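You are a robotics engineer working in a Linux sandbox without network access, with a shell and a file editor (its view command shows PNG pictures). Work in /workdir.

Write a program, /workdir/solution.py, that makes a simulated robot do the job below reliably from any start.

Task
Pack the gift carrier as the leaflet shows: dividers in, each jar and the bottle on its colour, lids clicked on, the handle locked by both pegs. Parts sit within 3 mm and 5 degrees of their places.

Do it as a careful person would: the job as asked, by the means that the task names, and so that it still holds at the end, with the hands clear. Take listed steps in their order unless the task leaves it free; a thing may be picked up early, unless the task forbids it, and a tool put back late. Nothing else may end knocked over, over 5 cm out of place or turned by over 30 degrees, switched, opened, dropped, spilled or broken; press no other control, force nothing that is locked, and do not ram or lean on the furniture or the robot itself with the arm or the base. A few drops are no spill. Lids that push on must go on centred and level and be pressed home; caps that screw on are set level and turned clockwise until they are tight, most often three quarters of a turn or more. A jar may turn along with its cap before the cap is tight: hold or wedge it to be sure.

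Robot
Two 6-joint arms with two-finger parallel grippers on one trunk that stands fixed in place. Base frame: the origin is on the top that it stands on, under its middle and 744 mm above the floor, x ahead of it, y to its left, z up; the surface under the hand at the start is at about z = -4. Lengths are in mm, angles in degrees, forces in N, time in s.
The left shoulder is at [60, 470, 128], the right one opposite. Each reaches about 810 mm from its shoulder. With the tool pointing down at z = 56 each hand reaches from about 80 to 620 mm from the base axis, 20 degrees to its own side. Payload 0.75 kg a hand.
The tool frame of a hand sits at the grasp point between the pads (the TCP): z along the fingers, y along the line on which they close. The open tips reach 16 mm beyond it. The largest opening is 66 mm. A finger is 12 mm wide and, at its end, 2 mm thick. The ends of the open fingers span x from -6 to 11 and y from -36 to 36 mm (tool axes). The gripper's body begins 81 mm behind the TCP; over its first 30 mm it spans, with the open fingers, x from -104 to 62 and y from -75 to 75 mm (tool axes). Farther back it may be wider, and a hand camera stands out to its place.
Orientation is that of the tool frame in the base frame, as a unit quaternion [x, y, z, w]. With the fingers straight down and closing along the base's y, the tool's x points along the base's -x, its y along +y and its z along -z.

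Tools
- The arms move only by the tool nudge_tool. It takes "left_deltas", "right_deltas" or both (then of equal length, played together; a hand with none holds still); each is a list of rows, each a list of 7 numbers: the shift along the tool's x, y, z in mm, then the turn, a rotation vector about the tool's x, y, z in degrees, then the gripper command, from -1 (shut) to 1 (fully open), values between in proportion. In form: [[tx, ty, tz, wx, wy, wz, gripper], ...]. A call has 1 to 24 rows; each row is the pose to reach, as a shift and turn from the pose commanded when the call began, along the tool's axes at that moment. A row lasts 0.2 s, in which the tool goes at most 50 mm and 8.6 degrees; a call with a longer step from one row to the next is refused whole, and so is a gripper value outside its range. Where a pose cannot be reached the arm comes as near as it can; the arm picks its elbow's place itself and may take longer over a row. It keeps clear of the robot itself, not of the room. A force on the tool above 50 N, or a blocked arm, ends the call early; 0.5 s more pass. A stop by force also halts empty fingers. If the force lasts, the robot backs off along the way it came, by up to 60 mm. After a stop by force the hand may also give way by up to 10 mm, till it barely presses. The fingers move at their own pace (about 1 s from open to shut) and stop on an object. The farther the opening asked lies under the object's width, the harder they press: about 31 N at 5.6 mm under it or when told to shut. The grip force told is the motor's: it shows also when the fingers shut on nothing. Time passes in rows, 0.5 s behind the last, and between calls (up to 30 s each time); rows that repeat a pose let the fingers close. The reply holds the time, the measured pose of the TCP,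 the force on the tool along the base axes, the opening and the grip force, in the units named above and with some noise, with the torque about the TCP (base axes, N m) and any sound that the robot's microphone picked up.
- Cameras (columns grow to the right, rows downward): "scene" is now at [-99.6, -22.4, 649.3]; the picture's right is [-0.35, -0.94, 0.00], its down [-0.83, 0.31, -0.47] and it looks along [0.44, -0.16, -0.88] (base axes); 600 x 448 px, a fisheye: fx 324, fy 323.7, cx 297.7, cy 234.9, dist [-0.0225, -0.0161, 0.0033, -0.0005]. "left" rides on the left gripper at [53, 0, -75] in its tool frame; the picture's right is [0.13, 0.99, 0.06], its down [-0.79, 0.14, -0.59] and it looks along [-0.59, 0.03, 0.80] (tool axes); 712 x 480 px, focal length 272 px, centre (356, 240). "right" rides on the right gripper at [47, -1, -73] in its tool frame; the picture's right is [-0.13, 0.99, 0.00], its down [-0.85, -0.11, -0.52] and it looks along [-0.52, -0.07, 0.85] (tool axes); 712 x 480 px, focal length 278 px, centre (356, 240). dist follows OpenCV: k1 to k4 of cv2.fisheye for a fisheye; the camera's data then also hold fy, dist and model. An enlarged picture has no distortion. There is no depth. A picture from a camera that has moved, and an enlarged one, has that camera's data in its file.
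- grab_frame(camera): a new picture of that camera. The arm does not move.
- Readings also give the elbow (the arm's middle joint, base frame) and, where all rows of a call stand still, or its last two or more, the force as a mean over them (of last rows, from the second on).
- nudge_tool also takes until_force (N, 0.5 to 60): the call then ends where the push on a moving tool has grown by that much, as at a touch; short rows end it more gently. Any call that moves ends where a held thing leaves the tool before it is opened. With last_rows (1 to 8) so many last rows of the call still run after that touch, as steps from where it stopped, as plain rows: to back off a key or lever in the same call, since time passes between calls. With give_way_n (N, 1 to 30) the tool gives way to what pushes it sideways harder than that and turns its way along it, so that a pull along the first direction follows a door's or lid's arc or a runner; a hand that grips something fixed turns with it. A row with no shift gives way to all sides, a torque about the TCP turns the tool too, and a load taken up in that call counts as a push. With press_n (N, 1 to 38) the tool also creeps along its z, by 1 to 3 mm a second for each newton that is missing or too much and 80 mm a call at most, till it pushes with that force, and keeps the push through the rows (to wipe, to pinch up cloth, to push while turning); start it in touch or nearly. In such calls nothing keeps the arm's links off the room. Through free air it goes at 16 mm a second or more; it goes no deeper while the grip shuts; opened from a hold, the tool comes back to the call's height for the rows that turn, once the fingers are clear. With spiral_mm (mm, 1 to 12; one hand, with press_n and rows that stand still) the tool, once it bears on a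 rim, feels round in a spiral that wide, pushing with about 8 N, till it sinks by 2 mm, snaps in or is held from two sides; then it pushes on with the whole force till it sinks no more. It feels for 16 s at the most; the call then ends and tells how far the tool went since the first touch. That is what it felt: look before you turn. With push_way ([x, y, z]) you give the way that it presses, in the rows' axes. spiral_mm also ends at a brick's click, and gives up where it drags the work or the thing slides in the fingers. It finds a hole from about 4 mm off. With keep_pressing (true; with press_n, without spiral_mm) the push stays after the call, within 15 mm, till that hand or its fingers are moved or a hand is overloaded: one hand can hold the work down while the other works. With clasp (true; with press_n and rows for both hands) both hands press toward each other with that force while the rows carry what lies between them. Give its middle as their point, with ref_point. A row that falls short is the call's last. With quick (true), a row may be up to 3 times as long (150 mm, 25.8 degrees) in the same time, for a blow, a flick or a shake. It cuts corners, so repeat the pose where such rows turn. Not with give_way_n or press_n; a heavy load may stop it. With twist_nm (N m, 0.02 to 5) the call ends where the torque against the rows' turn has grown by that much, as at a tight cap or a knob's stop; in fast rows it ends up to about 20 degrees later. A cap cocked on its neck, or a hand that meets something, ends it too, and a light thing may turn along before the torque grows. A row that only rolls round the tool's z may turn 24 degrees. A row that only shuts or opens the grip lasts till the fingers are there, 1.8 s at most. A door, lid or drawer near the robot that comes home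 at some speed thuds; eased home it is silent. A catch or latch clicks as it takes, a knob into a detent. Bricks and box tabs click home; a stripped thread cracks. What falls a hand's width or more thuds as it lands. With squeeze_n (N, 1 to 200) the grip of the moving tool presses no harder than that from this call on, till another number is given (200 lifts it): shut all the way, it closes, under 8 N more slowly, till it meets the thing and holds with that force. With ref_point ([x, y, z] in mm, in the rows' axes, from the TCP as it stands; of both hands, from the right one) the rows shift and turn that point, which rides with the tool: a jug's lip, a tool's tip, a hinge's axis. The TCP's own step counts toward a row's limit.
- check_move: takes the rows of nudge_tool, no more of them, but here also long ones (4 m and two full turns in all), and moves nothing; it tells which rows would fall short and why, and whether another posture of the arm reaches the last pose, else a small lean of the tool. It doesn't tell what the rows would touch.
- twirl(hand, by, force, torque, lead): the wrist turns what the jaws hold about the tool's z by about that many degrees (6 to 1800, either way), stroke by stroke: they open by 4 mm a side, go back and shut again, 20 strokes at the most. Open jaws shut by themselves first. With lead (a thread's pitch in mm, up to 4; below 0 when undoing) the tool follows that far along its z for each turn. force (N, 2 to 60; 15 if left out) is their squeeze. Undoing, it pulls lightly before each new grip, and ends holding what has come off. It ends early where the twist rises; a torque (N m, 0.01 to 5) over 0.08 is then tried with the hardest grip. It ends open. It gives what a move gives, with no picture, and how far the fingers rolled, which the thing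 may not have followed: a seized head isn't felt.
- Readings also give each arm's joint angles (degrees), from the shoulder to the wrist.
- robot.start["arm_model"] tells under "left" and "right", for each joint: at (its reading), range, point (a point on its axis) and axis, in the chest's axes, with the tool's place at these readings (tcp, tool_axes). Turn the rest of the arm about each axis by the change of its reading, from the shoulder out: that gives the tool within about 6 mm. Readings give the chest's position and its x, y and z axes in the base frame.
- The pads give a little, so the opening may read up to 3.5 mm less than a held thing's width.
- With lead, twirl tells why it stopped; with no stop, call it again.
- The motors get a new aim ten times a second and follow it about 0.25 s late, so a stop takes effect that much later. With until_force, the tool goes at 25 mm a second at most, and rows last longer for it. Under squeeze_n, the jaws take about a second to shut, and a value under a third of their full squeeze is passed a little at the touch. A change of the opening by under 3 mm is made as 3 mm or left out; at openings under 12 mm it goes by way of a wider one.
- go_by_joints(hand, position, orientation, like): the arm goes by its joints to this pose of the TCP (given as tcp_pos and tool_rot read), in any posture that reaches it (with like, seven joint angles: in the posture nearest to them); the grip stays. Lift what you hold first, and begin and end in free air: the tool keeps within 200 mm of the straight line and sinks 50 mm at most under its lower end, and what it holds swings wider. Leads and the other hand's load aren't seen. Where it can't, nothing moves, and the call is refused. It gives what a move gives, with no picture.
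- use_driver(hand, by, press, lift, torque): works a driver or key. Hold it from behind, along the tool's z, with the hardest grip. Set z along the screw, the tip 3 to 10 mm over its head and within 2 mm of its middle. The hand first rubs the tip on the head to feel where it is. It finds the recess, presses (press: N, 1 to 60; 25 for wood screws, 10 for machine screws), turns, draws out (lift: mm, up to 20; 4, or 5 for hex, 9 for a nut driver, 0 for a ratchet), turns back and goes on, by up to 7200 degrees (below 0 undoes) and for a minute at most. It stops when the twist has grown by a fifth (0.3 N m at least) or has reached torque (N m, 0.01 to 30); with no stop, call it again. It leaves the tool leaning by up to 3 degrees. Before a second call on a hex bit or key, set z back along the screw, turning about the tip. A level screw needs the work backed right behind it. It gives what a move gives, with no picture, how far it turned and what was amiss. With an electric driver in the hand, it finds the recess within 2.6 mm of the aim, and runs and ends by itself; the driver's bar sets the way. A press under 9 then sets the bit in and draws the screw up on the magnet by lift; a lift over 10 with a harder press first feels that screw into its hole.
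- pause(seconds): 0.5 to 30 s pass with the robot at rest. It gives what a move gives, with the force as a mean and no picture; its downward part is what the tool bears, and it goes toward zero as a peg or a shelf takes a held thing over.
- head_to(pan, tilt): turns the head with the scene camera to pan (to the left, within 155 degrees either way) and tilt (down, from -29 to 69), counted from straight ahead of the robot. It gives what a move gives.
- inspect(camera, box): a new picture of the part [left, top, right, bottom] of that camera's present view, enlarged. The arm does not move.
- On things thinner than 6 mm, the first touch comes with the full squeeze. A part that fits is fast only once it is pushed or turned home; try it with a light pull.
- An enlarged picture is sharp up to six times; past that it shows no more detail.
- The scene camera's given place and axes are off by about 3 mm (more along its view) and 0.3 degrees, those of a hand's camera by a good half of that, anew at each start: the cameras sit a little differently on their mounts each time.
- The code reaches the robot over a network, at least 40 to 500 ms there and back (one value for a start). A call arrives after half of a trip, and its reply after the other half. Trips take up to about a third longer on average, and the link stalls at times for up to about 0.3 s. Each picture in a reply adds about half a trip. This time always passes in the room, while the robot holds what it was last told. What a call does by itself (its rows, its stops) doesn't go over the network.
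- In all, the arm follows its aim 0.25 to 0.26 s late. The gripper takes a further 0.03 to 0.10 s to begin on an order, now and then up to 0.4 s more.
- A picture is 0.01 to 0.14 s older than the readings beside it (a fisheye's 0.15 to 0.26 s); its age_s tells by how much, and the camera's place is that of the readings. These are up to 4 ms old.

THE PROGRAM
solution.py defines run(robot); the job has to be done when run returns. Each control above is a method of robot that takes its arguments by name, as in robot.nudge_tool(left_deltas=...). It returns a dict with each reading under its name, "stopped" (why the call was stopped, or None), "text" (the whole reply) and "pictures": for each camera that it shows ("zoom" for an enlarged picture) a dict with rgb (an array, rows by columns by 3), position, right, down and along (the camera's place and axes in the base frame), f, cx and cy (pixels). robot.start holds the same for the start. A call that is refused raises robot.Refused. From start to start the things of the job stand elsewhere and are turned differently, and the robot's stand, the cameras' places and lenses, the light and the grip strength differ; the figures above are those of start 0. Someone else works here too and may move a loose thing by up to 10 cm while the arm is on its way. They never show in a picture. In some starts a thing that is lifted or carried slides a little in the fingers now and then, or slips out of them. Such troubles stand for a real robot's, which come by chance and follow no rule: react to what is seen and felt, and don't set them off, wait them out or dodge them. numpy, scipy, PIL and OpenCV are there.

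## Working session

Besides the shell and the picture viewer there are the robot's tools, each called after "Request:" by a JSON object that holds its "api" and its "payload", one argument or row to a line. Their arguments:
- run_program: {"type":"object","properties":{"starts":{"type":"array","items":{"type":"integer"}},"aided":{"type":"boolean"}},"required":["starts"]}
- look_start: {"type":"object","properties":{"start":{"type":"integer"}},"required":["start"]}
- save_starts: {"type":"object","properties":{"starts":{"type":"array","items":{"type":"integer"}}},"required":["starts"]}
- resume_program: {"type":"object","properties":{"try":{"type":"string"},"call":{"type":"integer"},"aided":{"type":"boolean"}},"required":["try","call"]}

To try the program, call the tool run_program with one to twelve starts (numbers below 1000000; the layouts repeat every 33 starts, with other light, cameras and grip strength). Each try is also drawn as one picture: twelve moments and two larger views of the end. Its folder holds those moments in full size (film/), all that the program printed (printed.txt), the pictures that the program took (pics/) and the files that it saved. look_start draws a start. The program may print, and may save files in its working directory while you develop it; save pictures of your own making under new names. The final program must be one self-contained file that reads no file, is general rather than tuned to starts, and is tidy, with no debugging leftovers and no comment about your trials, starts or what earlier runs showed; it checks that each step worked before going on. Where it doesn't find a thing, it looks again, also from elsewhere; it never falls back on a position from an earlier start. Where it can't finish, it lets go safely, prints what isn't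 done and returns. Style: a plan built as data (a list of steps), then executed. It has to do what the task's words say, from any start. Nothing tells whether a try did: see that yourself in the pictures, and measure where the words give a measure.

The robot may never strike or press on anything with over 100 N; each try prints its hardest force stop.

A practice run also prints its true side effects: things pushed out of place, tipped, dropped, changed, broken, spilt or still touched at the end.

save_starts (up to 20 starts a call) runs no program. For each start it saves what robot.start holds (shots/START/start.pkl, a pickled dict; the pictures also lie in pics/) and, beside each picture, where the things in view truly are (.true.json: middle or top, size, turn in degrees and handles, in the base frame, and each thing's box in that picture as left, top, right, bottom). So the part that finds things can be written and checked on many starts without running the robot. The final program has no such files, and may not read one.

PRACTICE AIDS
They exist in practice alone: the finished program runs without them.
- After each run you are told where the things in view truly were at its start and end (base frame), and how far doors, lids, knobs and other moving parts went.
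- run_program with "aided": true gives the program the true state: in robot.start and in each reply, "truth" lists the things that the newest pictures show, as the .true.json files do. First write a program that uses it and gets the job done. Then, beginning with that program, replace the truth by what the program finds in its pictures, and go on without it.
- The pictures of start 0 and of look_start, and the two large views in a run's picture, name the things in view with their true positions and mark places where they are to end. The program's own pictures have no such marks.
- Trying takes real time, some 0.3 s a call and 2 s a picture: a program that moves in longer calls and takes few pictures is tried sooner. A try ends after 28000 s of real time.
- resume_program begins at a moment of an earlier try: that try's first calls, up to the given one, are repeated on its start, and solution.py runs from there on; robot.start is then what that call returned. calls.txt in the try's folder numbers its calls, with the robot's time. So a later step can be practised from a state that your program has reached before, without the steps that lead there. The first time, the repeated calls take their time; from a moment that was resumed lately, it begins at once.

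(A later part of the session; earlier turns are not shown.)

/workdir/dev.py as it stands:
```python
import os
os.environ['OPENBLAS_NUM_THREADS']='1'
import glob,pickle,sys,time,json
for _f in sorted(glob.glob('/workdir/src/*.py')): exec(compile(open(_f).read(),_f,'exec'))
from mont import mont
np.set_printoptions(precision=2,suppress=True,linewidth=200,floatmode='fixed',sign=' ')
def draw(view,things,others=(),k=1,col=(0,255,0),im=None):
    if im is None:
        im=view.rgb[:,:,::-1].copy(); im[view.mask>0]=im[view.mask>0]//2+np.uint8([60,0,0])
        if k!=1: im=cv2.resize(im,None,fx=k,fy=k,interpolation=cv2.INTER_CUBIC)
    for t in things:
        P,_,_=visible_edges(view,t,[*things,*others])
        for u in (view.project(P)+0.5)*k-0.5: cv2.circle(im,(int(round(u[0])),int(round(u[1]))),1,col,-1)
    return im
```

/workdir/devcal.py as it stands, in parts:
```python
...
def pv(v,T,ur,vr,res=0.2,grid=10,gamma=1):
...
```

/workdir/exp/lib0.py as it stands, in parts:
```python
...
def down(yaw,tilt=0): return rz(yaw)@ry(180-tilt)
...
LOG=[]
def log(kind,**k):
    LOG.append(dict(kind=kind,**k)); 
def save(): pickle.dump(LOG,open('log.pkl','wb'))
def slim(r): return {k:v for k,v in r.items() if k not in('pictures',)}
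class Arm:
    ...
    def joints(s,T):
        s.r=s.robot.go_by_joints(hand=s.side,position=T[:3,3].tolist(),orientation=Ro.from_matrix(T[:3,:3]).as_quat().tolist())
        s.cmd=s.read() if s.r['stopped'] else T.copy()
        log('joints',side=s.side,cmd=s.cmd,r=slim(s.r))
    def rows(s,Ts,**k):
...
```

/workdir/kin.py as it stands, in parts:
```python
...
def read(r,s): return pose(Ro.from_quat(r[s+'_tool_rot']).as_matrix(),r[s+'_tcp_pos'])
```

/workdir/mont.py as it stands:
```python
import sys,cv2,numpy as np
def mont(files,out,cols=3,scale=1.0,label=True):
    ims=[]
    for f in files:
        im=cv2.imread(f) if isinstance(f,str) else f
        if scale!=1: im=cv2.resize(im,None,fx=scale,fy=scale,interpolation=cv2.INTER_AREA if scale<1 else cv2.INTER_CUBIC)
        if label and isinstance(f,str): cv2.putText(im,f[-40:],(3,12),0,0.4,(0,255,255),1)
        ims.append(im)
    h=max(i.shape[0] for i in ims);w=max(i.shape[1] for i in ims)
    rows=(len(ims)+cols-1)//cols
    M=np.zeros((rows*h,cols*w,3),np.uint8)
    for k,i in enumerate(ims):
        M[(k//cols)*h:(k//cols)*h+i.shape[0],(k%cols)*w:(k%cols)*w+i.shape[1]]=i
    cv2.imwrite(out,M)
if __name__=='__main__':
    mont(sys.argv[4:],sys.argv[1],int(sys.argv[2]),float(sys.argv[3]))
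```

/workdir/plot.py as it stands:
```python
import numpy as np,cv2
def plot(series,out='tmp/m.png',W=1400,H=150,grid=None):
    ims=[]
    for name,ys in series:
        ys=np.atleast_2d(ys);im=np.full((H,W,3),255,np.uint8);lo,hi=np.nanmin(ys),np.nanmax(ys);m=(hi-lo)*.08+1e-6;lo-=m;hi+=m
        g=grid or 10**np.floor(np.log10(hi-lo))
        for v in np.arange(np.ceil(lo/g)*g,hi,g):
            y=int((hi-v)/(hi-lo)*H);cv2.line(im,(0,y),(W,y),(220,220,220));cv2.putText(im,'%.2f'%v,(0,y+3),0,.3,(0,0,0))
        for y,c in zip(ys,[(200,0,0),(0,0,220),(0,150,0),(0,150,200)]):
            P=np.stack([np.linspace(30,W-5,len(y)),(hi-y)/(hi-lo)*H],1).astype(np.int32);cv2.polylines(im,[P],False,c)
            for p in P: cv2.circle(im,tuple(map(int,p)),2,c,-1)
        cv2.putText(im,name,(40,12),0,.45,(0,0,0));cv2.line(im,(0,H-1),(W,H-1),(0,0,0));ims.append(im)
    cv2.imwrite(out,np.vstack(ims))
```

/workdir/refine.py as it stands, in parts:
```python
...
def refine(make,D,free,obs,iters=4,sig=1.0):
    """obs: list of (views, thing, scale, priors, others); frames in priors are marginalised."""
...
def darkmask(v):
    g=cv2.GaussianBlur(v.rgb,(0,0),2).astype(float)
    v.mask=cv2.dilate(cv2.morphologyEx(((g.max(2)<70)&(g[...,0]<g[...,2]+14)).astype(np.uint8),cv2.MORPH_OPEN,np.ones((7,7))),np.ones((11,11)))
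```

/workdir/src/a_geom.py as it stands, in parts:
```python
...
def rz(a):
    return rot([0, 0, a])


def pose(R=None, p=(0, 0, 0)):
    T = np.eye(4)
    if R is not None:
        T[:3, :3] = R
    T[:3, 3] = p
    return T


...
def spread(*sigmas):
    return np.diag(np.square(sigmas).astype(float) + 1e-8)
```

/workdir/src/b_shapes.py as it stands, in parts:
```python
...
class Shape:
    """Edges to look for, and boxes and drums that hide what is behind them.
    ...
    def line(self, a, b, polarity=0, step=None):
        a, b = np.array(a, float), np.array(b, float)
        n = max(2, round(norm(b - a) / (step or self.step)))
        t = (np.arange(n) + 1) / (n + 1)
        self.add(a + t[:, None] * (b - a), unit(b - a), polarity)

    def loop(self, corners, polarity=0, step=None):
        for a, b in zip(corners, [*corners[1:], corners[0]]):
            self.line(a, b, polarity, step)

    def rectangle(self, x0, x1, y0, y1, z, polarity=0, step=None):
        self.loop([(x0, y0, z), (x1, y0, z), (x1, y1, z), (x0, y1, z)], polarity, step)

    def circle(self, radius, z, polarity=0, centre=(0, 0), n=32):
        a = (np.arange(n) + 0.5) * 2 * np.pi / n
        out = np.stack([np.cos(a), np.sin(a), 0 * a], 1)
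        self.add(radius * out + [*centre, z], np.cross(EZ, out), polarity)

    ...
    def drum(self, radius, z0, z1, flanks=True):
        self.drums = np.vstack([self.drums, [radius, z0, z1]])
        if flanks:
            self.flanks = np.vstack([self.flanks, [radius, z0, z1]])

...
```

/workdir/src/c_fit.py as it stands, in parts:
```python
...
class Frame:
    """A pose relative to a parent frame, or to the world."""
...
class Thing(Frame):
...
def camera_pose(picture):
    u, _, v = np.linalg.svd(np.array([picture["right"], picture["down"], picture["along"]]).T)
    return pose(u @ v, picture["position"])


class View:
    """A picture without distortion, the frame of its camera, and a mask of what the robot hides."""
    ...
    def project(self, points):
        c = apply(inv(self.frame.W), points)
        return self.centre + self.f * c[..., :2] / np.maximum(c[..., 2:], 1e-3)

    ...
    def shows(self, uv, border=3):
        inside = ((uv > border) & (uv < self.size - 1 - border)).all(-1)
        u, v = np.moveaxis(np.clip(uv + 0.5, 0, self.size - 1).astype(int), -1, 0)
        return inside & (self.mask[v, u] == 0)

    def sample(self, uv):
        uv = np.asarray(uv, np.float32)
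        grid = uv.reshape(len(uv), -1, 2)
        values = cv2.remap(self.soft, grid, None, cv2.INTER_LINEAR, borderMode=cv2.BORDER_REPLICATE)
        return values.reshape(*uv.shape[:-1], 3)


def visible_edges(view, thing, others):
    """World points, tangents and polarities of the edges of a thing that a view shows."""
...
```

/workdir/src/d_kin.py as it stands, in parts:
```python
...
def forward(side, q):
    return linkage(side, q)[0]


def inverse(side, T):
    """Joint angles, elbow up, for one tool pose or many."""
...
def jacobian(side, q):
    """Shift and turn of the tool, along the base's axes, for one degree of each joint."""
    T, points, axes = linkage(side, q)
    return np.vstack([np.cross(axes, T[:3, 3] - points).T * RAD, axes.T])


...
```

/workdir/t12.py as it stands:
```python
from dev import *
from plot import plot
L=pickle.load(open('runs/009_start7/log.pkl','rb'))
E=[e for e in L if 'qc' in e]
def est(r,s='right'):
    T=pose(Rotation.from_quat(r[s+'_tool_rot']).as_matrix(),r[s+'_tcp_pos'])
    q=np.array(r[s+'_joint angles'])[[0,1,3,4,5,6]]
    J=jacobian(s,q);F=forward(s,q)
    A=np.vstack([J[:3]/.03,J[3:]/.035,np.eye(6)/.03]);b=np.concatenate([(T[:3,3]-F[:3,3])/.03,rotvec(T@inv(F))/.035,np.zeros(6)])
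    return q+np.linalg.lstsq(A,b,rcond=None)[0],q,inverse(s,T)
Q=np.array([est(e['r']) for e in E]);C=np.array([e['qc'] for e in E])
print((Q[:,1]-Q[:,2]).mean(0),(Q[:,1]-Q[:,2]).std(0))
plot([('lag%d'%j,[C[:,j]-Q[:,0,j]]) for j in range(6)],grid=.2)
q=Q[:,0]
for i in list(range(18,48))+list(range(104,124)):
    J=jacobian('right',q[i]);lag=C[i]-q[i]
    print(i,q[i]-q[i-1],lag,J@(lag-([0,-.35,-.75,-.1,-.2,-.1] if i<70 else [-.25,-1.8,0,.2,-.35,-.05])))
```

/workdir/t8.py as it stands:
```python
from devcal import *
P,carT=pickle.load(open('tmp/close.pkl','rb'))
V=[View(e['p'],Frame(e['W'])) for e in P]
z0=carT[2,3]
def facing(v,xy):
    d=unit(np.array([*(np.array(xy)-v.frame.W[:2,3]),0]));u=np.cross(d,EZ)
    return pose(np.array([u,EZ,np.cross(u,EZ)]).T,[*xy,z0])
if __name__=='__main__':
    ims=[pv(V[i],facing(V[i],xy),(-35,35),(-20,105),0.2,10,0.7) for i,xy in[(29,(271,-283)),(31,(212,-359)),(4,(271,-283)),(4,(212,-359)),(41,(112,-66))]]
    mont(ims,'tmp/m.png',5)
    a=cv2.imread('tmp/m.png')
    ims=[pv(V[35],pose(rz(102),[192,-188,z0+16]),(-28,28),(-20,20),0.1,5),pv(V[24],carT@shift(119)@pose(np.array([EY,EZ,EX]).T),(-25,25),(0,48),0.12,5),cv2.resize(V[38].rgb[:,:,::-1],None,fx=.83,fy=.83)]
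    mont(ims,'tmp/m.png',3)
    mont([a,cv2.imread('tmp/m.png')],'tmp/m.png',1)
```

```bash
cd /workdir && cat > exp/e5.py <<'E'
def run(robot):
    A={s:Arm(robot,s) for s in('left','right')}
    park={'left':pose(down(0),[330,440,280]),'right':pose(down(0),[330,-500,280])}
    for s in A: A[s].joints(park[s])
    a=A['right']
    T=pose(down(50,10),[230,-20,150])
    for mode in range(4):
        q=inverse('right',T)
        a.joints(forward('right',q-3*np.array([1,1,-1,1,1,1])));a.joints(T)
        for i in range(45):
            q=q+.05*np.array([1,1,-1,1,1,1])
            if mode==0: a.rows([forward('right',q+[0,0,0,0,0,-3]),forward('right',q)])
            if mode==1: a.rows([forward('right',q+[0,-1.1,0,0,0,0]),forward('right',q)])
            if mode==2: a.joints(forward('right',q))
            if mode==3:
                F=forward('right',q)
                r=robot.go_by_joints(hand='right',position=F[:3,3].tolist(),orientation=Ro.from_matrix(F[:3,:3]).as_quat().tolist(),like=[*q[:2],0,*q[2:]])
                log('joints',r=slim(r))
            LOG[-1]['qc']=q.copy()
        print(LOG[-1]['r']['t'])
    save()
E
cat src/a_geom.py src/d_kin.py exp/lib0.py exp/e5.py > solution.py; sed -i '/^q=Q/,$d; s/009_start7/010_start7/' t12.py
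```

```text
(no output)
```

Request:
{"api": "run_program", "payload": {
  "starts": [7],
  "aided": true
}}

```text
start 7: the program ran to its end; ended at 197 s after 190 calls; force stops 0; side effects: none; picture: runs/010_start7/film.png
truly, at the start (base frame, mm): gift carrier middle [261.0, -2.0, 11.0], turned -93.0 degrees; long divider middle [233.0, 274.0, 10.0], turned 54.0 degrees; short divider middle [203.0, 296.0, 10.0], turned 54.0 degrees; short divider middle [173.0, 317.0, 10.0], turned 54.0 degrees; star anise jar middle [345.0, -402.0, 19.0], turned 146.0 degrees; cinnamon jar middle [314.0, -230.0, 19.0], turned -133.0 degrees; clove jar middle [279.0, -320.0, 19.0], turned -20.0 degrees; cardamom jar middle [469.0, -202.0, 19.0], turned -11.0 degrees; coriander jar middle [367.0, -202.0, 19.0], turned -170.0 degrees; fish sauce bottle middle [445.0, -329.0, 34.0], turned -74.0 degrees; carrying handle middle [397.0, 128.0, 49.0], turned -88.0 degrees; locking peg middle [154.0, -222.0, -2.0], turned -78.0 degrees; locking peg middle [453.0, -136.0, -2.0], turned -80.0 degrees; jar lid middle [258.0, 476.0, -2.0], turned -107.0 degrees; jar lid middle [224.0, -219.0, -2.0], turned 162.0 degrees; jar lid middle [114.0, -278.0, -2.0], turned -58.0 degrees
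truly, at the end (base frame, mm): gift carrier middle [261.0, -2.0, 11.0], turned -93.0 degrees; long divider middle [233.0, 274.0, 10.0], turned 54.0 degrees; short divider middle [203.0, 296.0, 10.0], turned 54.0 degrees; short divider middle [173.0, 317.0, 10.0], turned 54.0 degrees; star anise jar middle [345.0, -402.0, 19.0], turned 146.0 degrees; cinnamon jar middle [314.0, -230.0, 19.0], turned -133.0 degrees; clove jar middle [279.0, -320.0, 19.0], turned -20.0 degrees; cardamom jar middle [469.0, -202.0, 19.0], turned -11.0 degrees; coriander jar middle [367.0, -202.0, 19.0], turned -170.0 degrees; fish sauce bottle middle [445.0, -329.0, 34.0], turned -74.0 degrees; carrying handle middle [397.0, 128.0, 49.0], turned -88.0 degrees; locking peg middle [154.0, -222.0, -2.0], turned -78.0 degrees; locking peg middle [453.0, -136.0, -2.0], turned -80.0 degrees; jar lid middle [258.0, 476.0, -2.0], turned -107.0 degrees; jar lid middle [224.0, -219.0, -2.0], turned 162.0 degrees; jar lid middle [114.0, -278.0, -2.0], turned -58.0 degrees
57.1
110.0
153.2
196.6
```

```bash
cd /workdir && python3 t12.py
```

```text
[-0.01  0.10 -0.13  0.03  0.07 -0.06] [ 0.04  0.05  0.07  0.06  0.07  0.07]
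```

View /workdir/tmp/m.png

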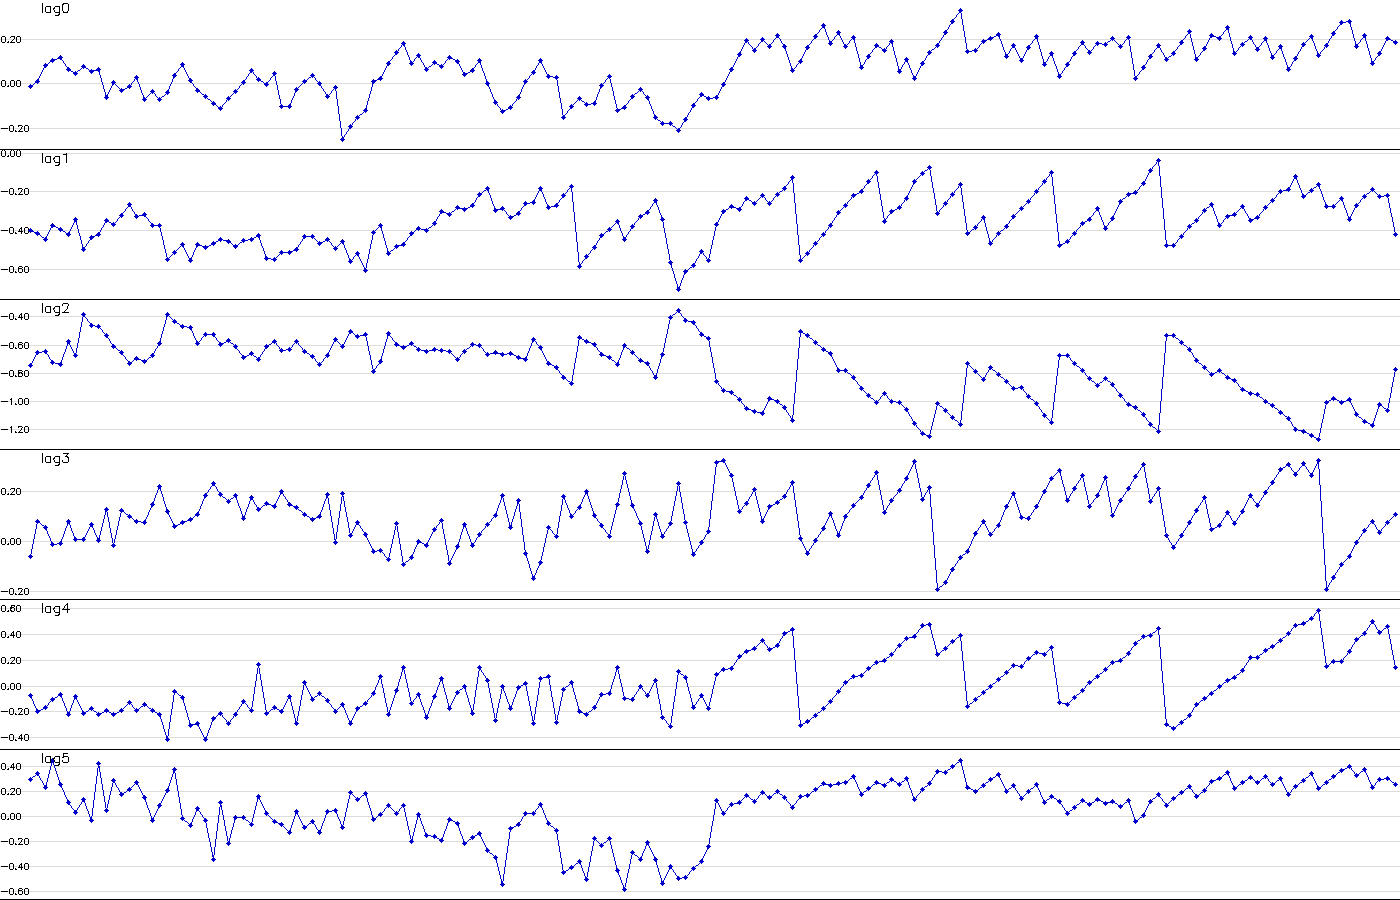

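```bash
cd /workdir && cat >> t12.py <<'E'
q=Q[:,0]
X=np.array([block_diag(rz(-q[i,0]),rz(-q[i,0]))@jacobian('right',q[i])@(q[i]-C[i]) for i in range(len(q))])
for m in range(4): print(m,X[45*m+5:45*m+45].mean(0),X[45*m+5:45*m+45].std(0),np.diff(X[45*m+5:45*m+45],axis=0).std(0))
plot([(n,[X[:,j]]) for j,n in enumerate(['radial','tang','z','rx','ry','rz'])],grid=.5)
E
python3 t12.py
```

```text
[-0.01  0.10 -0.13  0.03  0.07 -0.06] [ 0.04  0.05  0.07  0.06  0.07  0.07]
0 [-3.10 -0.16 -7.11 -0.12  1.22  0.09] [ 0.40  0.58  0.53  0.06  0.11  0.15] [ 0.43  0.44  0.33  0.07  0.15  0.18]
1 [-2.98  0.06 -6.63 -0.03  1.07 -0.21] [ 0.57  0.66  0.72  0.08  0.15  0.11] [ 0.64  0.43  0.50  0.09  0.20  0.12]
2 [-3.50 -1.73 -7.40 -0.13  1.06  0.09] [ 0.23  0.43  0.48  0.11  0.14  0.06] [ 0.19  0.61  0.38  0.10  0.13  0.04]
3 [-3.47 -1.84 -7.51 -0.15  1.04  0.09] [ 0.21  0.46  0.43  0.12  0.14  0.08] [ 0.20  0.64  0.31  0.10  0.11  0.03]
```

View /workdir/tmp/m.png

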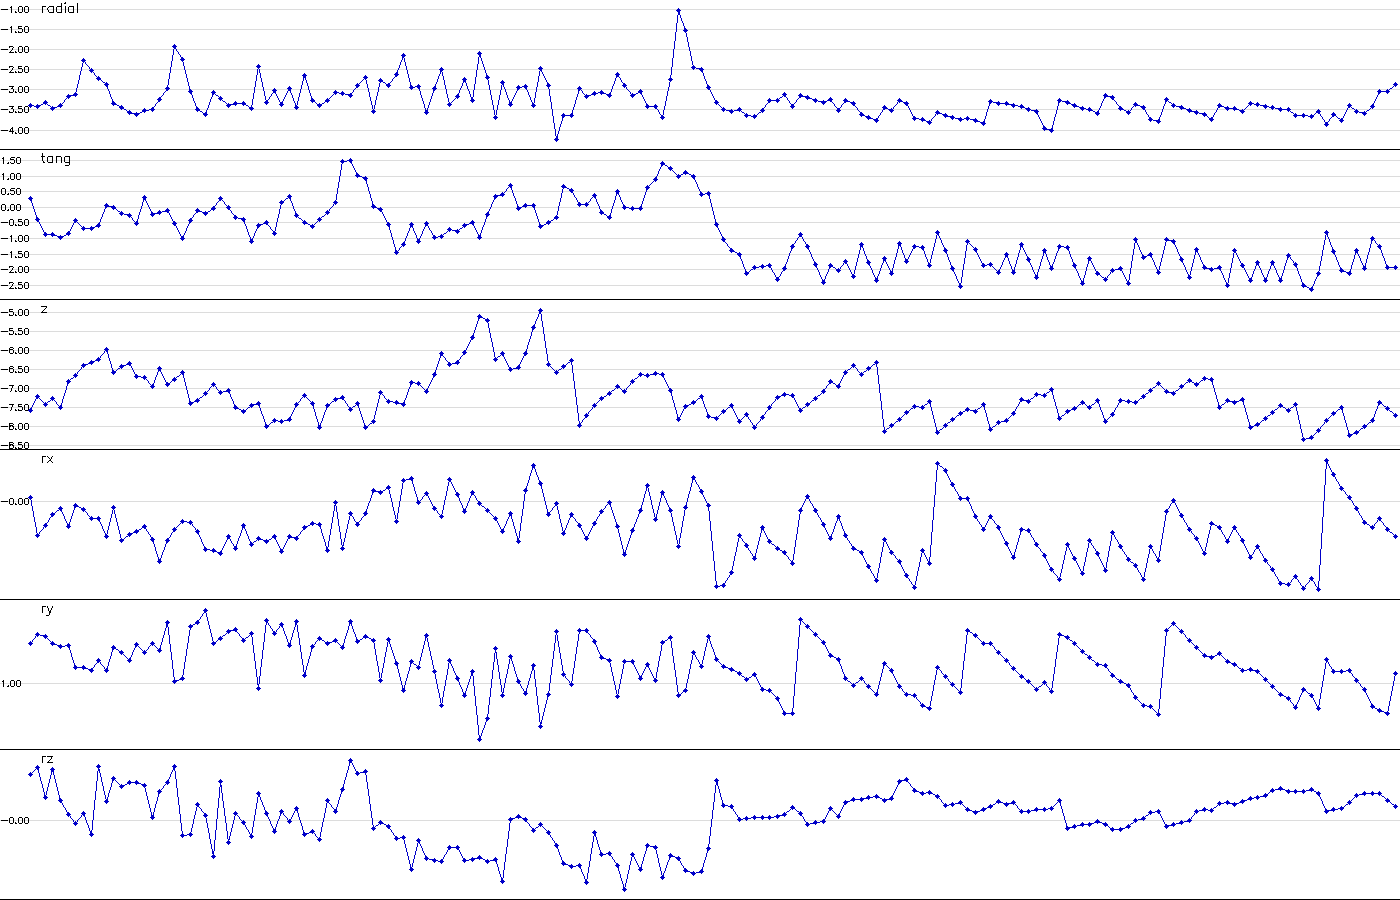

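```bash
cd /workdir
cat > t11.py <<'E'
from dev import *
ims=[]
for s in [1,2,3,4,5,6,8,9,10,11,12,13]:
    L=pickle.load(open(f'runs/006_start{s}/log.pkl','rb'))
    V=[View(e['p'],Frame(camera_pose(e['p']))) for e in L if e.get('tag')=='tile']
    X,Y=np.meshgrid(np.arange(640,-130,-2.2),np.arange(560,-560,-2.2),indexing='ij');P=np.stack([X,Y,0*X],-1)
    o=np.zeros(P.shape)
    for v in V:
        uv=v.project(P);m=v.shows(uv);o[m]=v.sample(uv)[m]
    o=np.ascontiguousarray(o[:,:,::-1].astype(np.uint8));cv2.putText(o,str(s),(5,20),0,.7,(0,255,255),2);ims.append(o)
mont(ims,'tmp/m.png',3)
E
python3 t11.py
```

```text
(no output)
```

View /workdir/tmp/m.png

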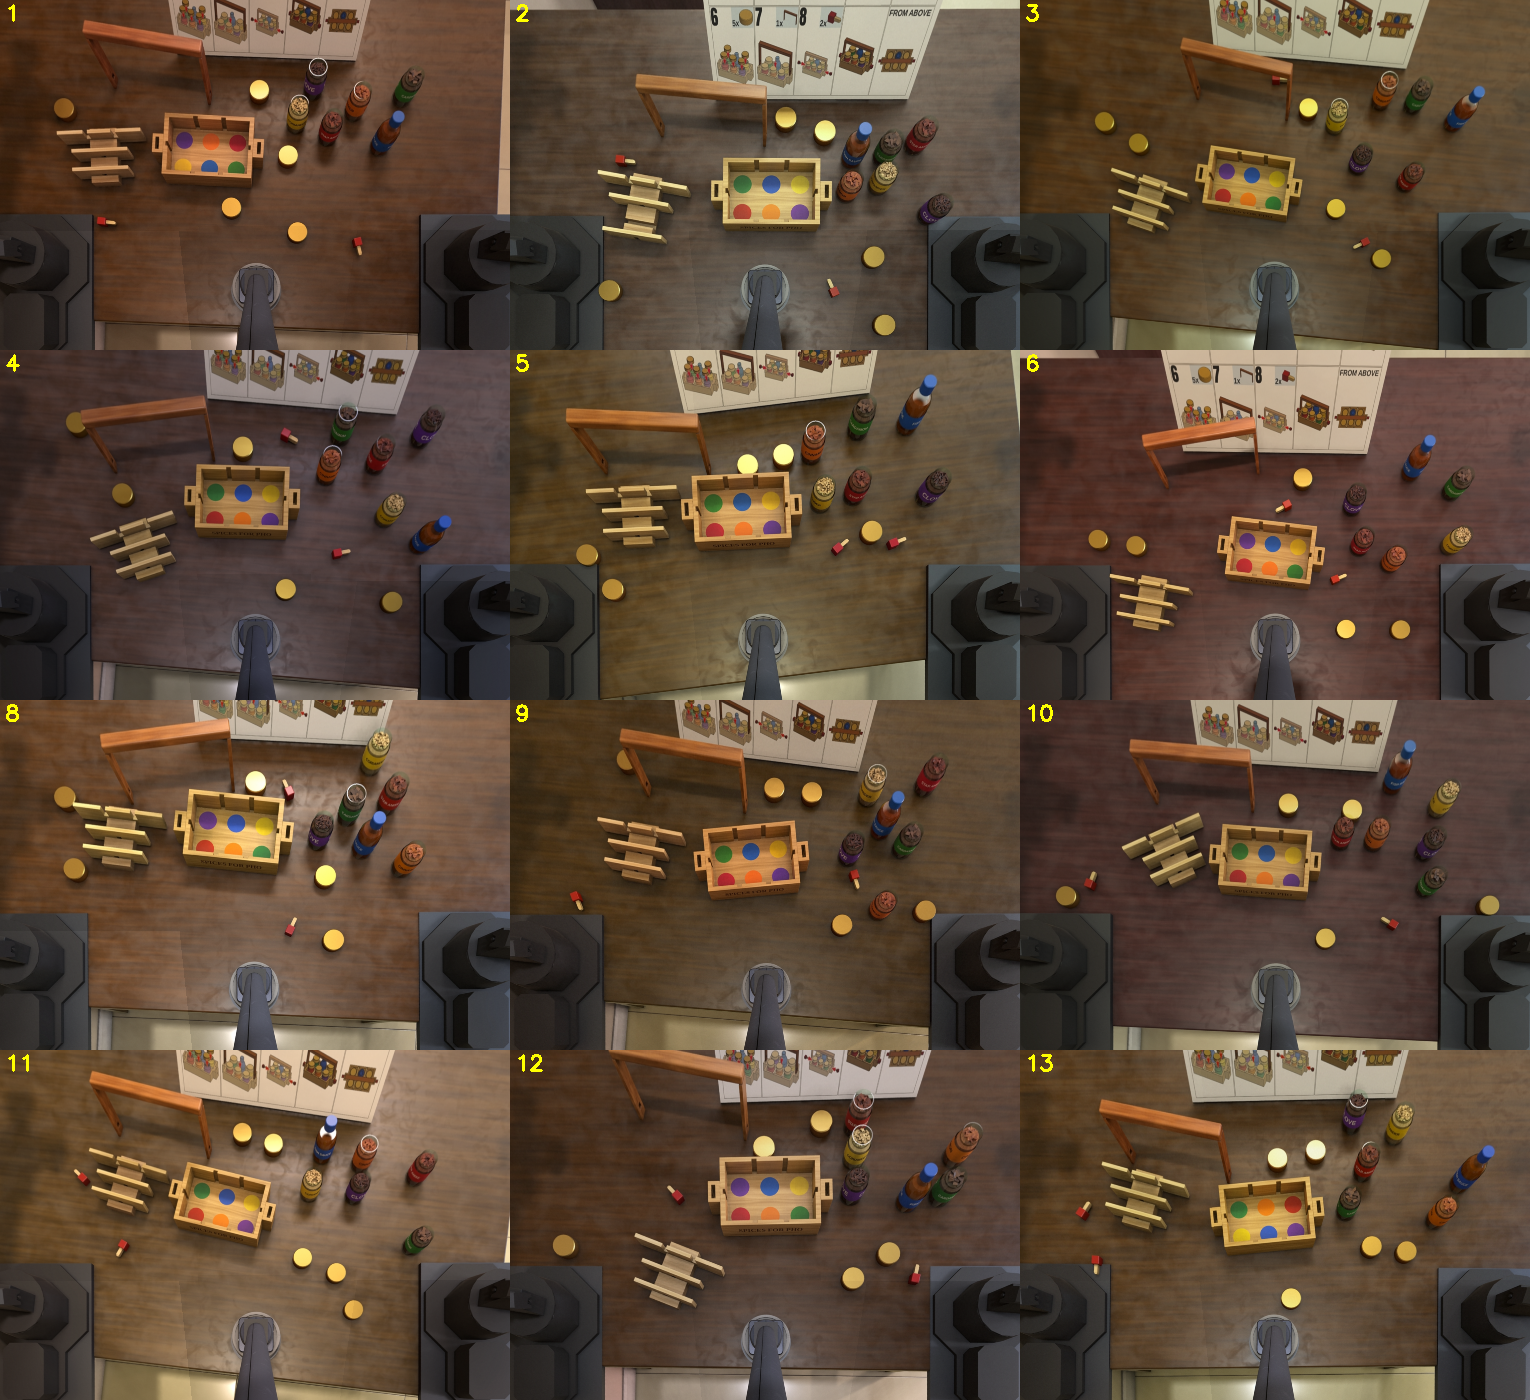

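```bash
cd /workdir && cat > t13.py <<'E'
from t8 import *
ims=[pv(V[i],facing(V[i],xy),(-35,35),(-20,105),0.3,10,0.7) for i,xy in[(29,(271,-283)),(31,(212,-359)),(4,(271,-283)),(4,(212,-359)),(41,(112,-66))]]
mont(ims,'tmp/m.png',5);a=cv2.imread('tmp/m.png')
mont([V[i].rgb[:,:,::-1] for i in (2,4,59)],'tmp/m.png',3,0.7)
mont([a,cv2.imread('tmp/m.png')],'tmp/m.png',1)
E
python3 t13.py
```

```text
(no output)
```

View /workdir/tmp/m.png

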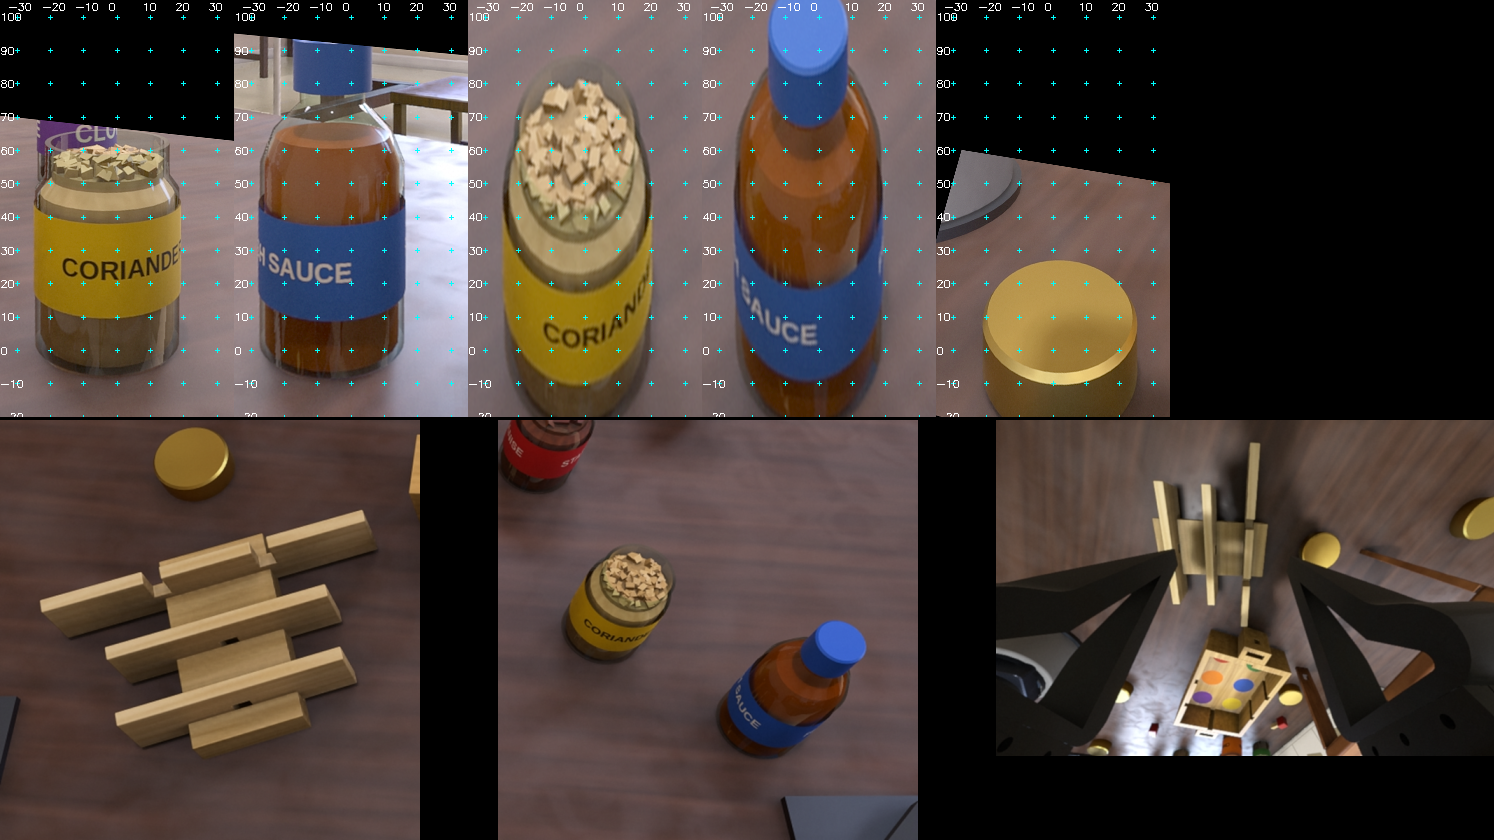

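```bash
cd /workdir && cat > t14.py <<'E'
from t8 import *
def jar(r,l0,l1,cr,cz,nr,br,bz,c2r,c2z):
    s=Shape();s.circle(r,l0,n=48);s.circle(r,l1,n=48);s.drum(r,l0,l1);s.circle(nr,62,n=20);s.circle(br,bz,n=20);s.circle(cr,cz,n=24);s.circle(c2r,c2z,n=24)
    s.drum(br,bz,l0,False);s.drum(cr,l1,cz,False);s.drum(15,l1,57,False);return s
def bottle(r,l0,l1,cr,c0,c1,br,bz):
    s=Shape();s.circle(r,l0,n=48);s.circle(r,l1,n=48);s.drum(r,l0,l1);s.circle(cr,c0,n=28);s.circle(cr,c1,n=28);s.drum(cr,c0,c1);s.circle(br,bz,n=20)
    s.drum(br,bz,60,False);s.drum(16,60,68,False);s.drum(8,68,c0,False);return s
def lid(r,tr,h,ch):
    s=Shape();s.circle(tr,h,n=36);s.circle(r,ch,n=36);s.circle(r,0,n=36);s.drum(r,0,ch);s.drum(tr,0,h,False);return s
def prism(s,outline,w,step=None):
    for y in(-w,w): s.loop([(x,y,z) for x,z in outline],0,step)
    for x,z in outline: s.line((x,-w,z),(x,w,z),0,2)
def longd(l,w,h,n,nz):
    s=Shape(6);half=[(l,0),(l,h),(30+n,h),(30+n,nz),(30-n,nz),(30-n,h)]
    prism(s,half+[(-x,z) for x,z in half[::-1]],w)
    s.box(-l,l,-w,w,0,nz)
    for a,b in[(-l,-30-n),(-30+n,30-n),(30+n,l)]: s.box(a,b,-w,w,0,h)
    return s
def shortd(l,w,h,n,nz):
    s=Shape(6);half=[(n,nz),(n,0),(l,0),(l,h)]
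    prism(s,half+[(-x,z) for x,z in half[::-1]],w)
    s.box(-l,l,-w,w,nz,h);s.box(-l,-n,-w,w,0,h);s.box(l,n,-w,w,0,h);return s
def handle(l,w,h,li,u,hz,hw):
    s=Shape(8);half=[(li,u),(li,0),(l,0),(l,h)]
    prism(s,half+[(-x,z) for x,z in half[::-1]],w)
    s.box(-l,l,-w,w,u,h);s.box(-l,-li,-w,w,0,h);s.box(l,li,-w,w,0,h)
    for x in(-l,-li,li,l): s.loop([(x,y,hz+z) for y,z in[(-hw,-hw),(hw,-hw),(hw,hw),(-hw,hw)]],0,3)
    return s
def peg(a,b,w,sw,t,e,tw):
    s=Shape(3);prism(s,[(a,8-w),(b,8-w),(b,8+w),(a,8+w)],w);s.box(a,b,-w,w,8-w,8+w);s.box(b,t,-sw,sw,8-sw,8+sw);s.box(t,e,-tw,tw,8-tw,8+tw)
    c=[(-1,-1),(1,-1),(1,1),(-1,1)]
    for y,z in c: s.line((b,y*sw,8+z*sw),(t,y*sw,8+z*sw));s.line((t,y*sw,8+z*sw),(e,y*tw,8+z*tw))
    s.loop([(e,y*tw,8+z*tw) for y,z in c]);return s
def rack(l,w,h,g):
    s=Shape(6)
    for a,b in[(-w,-40-g),(-40+g,-g),(g,40-g),(40+g,w)]: s.rectangle(-l,l,a,b,h);s.box(-l,l,a,b,0,h)
    s.rectangle(-l,l,-w,w,0);s.box(-l,l,-w,w,0,4);return s
for i,e in enumerate(P):
    if e['p']['rgb'].shape[1]==712 and i>22 and i not in range(26,33): darkmask(V[i])
def go(make,D,items,others=(),fixed=(),tilt=.01):
    obs=[];ims=[]
    for xy,yaw,z,idx in items:
        t=Thing('x',make(**D),pose(rz(yaw),[*xy,z0+z]))
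        for i in idx:
            v=V[i];pr={v.frame:spread(3,3,3,.2,.2,.2)}
            fit([v],[t],pr,others);c,q=fit([v],[t],pr,others)
            if q[t][0]>.5: obs.append(([v],t,1,{v.frame:spread(1,1,.2 if i<8 else 1,.02,.02,.02)},others))
    D=refine(make,D,[k for k in D if k not in fixed],obs,5)
    for (v,),t,*_ in obs[:3]:
        im=draw(v,[t],others);uv=v.project(visible_edges(v,t,[])[0]);c=(uv.min(0)+uv.max(0))/2;h=(uv.max(0)-uv.min(0)).max()/2+10
        ims.append(cv2.warpAffine(im,np.array([[125/h,0,125-c[0]*125/h],[0,125/h,125-c[1]*125/h]]),(250,250)))
    return ims
ims=[]
ims+=go(jar,dict(r=22.2,l0=14,l1=42,cr=20.5,cz=45,nr=18.5,br=21.5,bz=1,c2r=17,c2z=50),[((271,-283),0,0,[4,26,27,28,29,30,37,38])],fixed=['l1'])
ims+=go(bottle,dict(r=22.2,l0=14,l1=42,cr=11.7,c0=77,c1=93.5,br=21.5,bz=1),[((212,-359),0,0,[4,31,32])],fixed=['c1'])
ims+=go(lid,dict(r=22.5,tr=21.3,h=15,ch=13.8),[((112,-66),0,0,[6,39,40,41,42])],fixed=['h'])
ims+=go(peg,dict(a=-19,b=-3,w=8,sw=3.5,t=15.5,e=19,tw=2.2),[((192,-188),102,0,[5,33,34,35,36])])
ims+=go(handle,dict(l=112,w=12,h=126,li=106,u=114,hz=20,hw=4.2),[((396,200),-83,0,[3,*range(52,59)])])
R=Thing('r',rack(30,60,18,5),pose(rz(108),[198,245,z0]))
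Ld=Thing('l',longd(90.5,4,34,4.8,17),pose(rz(108),[236,257,z0+4]));S=[Thing('s',shortd(60.5,4,34,4.8,17),pose(rz(108),[*p,z0+4])) for p in[(198,245),(160,232.4)]]
ims+=go(longd,dict(l=90.5,w=4,h=34,n=4.8,nz=17),[((236,257),108,4,[2,*range(59,66)])],[R,*S])
ims+=go(shortd,dict(l=60.5,w=4,h=34,n=4.8,nz=17),[((160,232.4),108,4,[2,*range(59,66)])],[R,Ld,S[0]])
ims+=go(rack,dict(l=30,w=57,h=18,g=5),[((198,245),108,0,[2,*range(59,66)])],[Ld,*S])
mont(ims,'tmp/m.png',6)
E
python3 t14.py
```

```text
r=22.34(0.04) l0=14.00(4.47) cr=20.55(0.06) cz=45.17(0.08) nr=18.56(0.07) br=22.06(0.10) bz=0.23(0.17) c2r=17.13(0.06) c2z=49.25(0.09) share 0.82 rms 0.67
r=22.75(0.06) l0=16.27(0.23) l1=43.20(0.22) cr=12.03(0.06) c0=77.92(0.25) br=21.40(0.17) bz=1.67(0.31) share 0.87 rms 0.62
r=22.37(0.04) tr=21.21(0.05) ch=13.40(0.10) share 0.92 rms 0.69
a=-19.44(0.97) b=-2.99(0.94) w=7.50(0.25) sw=2.70(0.22) t=16.04(4.47) e=20.96(1.48) tw=-2.93(3.21) share 0.64 rms 0.57
l=111.89(0.08) w=11.43(0.04) h=125.58(0.22) li=106.00(4.47) u=113.38(0.24) hz=20.51(0.36) hw=4.20(0.08) share 0.89 rms 0.65
l=90.42(0.09) w=3.91(0.03) h=33.74(0.17) n=4.76(0.04) nz=16.45(0.24) share 0.93 rms 0.45
l=60.57(0.10) w=3.91(0.04) h=33.88(0.31) n=4.80(4.47) nz=17.28(0.50) share 0.93 rms 0.31
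l=30.13(0.12) w=57.26(0.19) h=17.14(0.52) g=4.97(0.15) share 0.78 rms 0.56
```

View /workdir/tmp/m.png

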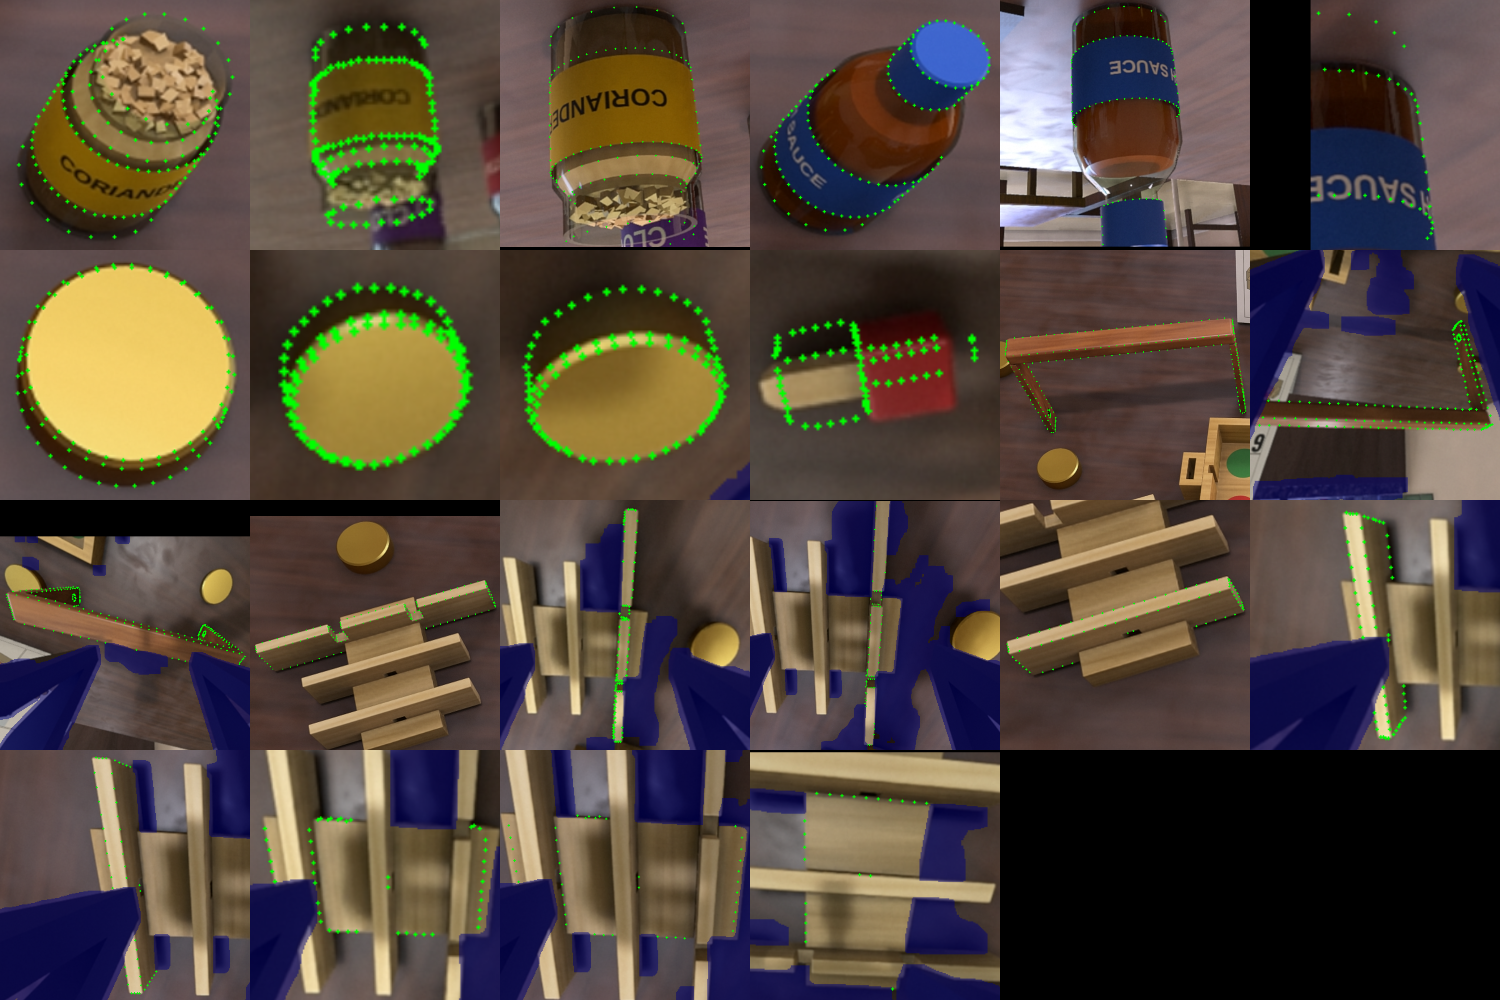

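```bash
cd /workdir && python3 - <<'E'
s=open('t14.py').read()
s=s[:s.index('ims=[]\nims+=go(jar')]+'''ims=[]
ims+=go(jar,dict(r=22.3,l0=14.1,l1=42,cr=20.5,cz=45,nr=18.5,br=22,bz=.3,c2r=17,c2z=49.3),[((271,-283),0,0,[4,26,27,28,29,30,37,38])],fixed=['l1'])[:1]
ims+=go(peg,dict(a=-19,b=-3,w=8,sw=3.5,t=15.4,e=19,tw=2.2),[((192,-188),282,0,[5,35,36,33,34])])
mont(ims,'tmp/m.png',6);a=cv2.imread('tmp/m.png')
mont([V[i].rgb[:,:,::-1] for i in (52,53,54,55,56,57)],'tmp/m.png',3,.6)
mont([a,cv2.imread('tmp/m.png')],'tmp/m.png',1)
'''
open('t15.py','w').write(s)
E
python3 t15.py; python3 - <<'E'
import json
for s in (4,):
  for c in ['scene','left','right']:
    print(set(t['name'] for t in json.load(open(f'/workdir/shots/{s}/pics/000_{c}.true.json'))['things']))
E
```

```text
r=22.34(0.04) l0=15.07(0.13) cr=20.48(0.06) cz=45.18(0.09) nr=18.46(0.07) br=22.04(0.10) bz=0.11(0.18) c2r=17.05(0.06) c2z=49.24(0.09) share 0.83 rms 0.62
a=-19.60(0.45) b=-2.41(0.45) w=7.57(0.04) sw=3.58(0.04) t=15.90(0.60) e=18.88(0.49) tw=1.50(0.31) share 0.91 rms 0.67
{'fish sauce bottle', 'locking peg', 'gift carrier', 'star anise jar', 'jar lid', 'cardamom jar', 'short divider', 'coriander jar', 'cinnamon jar', 'clove jar', 'carrying handle', 'long divider'}
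{'fish sauce bottle', 'locking peg', 'gift carrier', 'star anise jar', 'jar lid', 'cardamom jar', 'short divider', 'coriander jar', 'cinnamon jar', 'clove jar', 'carrying handle', 'long divider'}
{'fish sauce bottle', 'locking peg', 'gift carrier', 'star anise jar', 'jar lid', 'cardamom jar', 'short divider', 'coriander jar', 'cinnamon jar', 'clove jar', 'carrying handle', 'long divider'}
```

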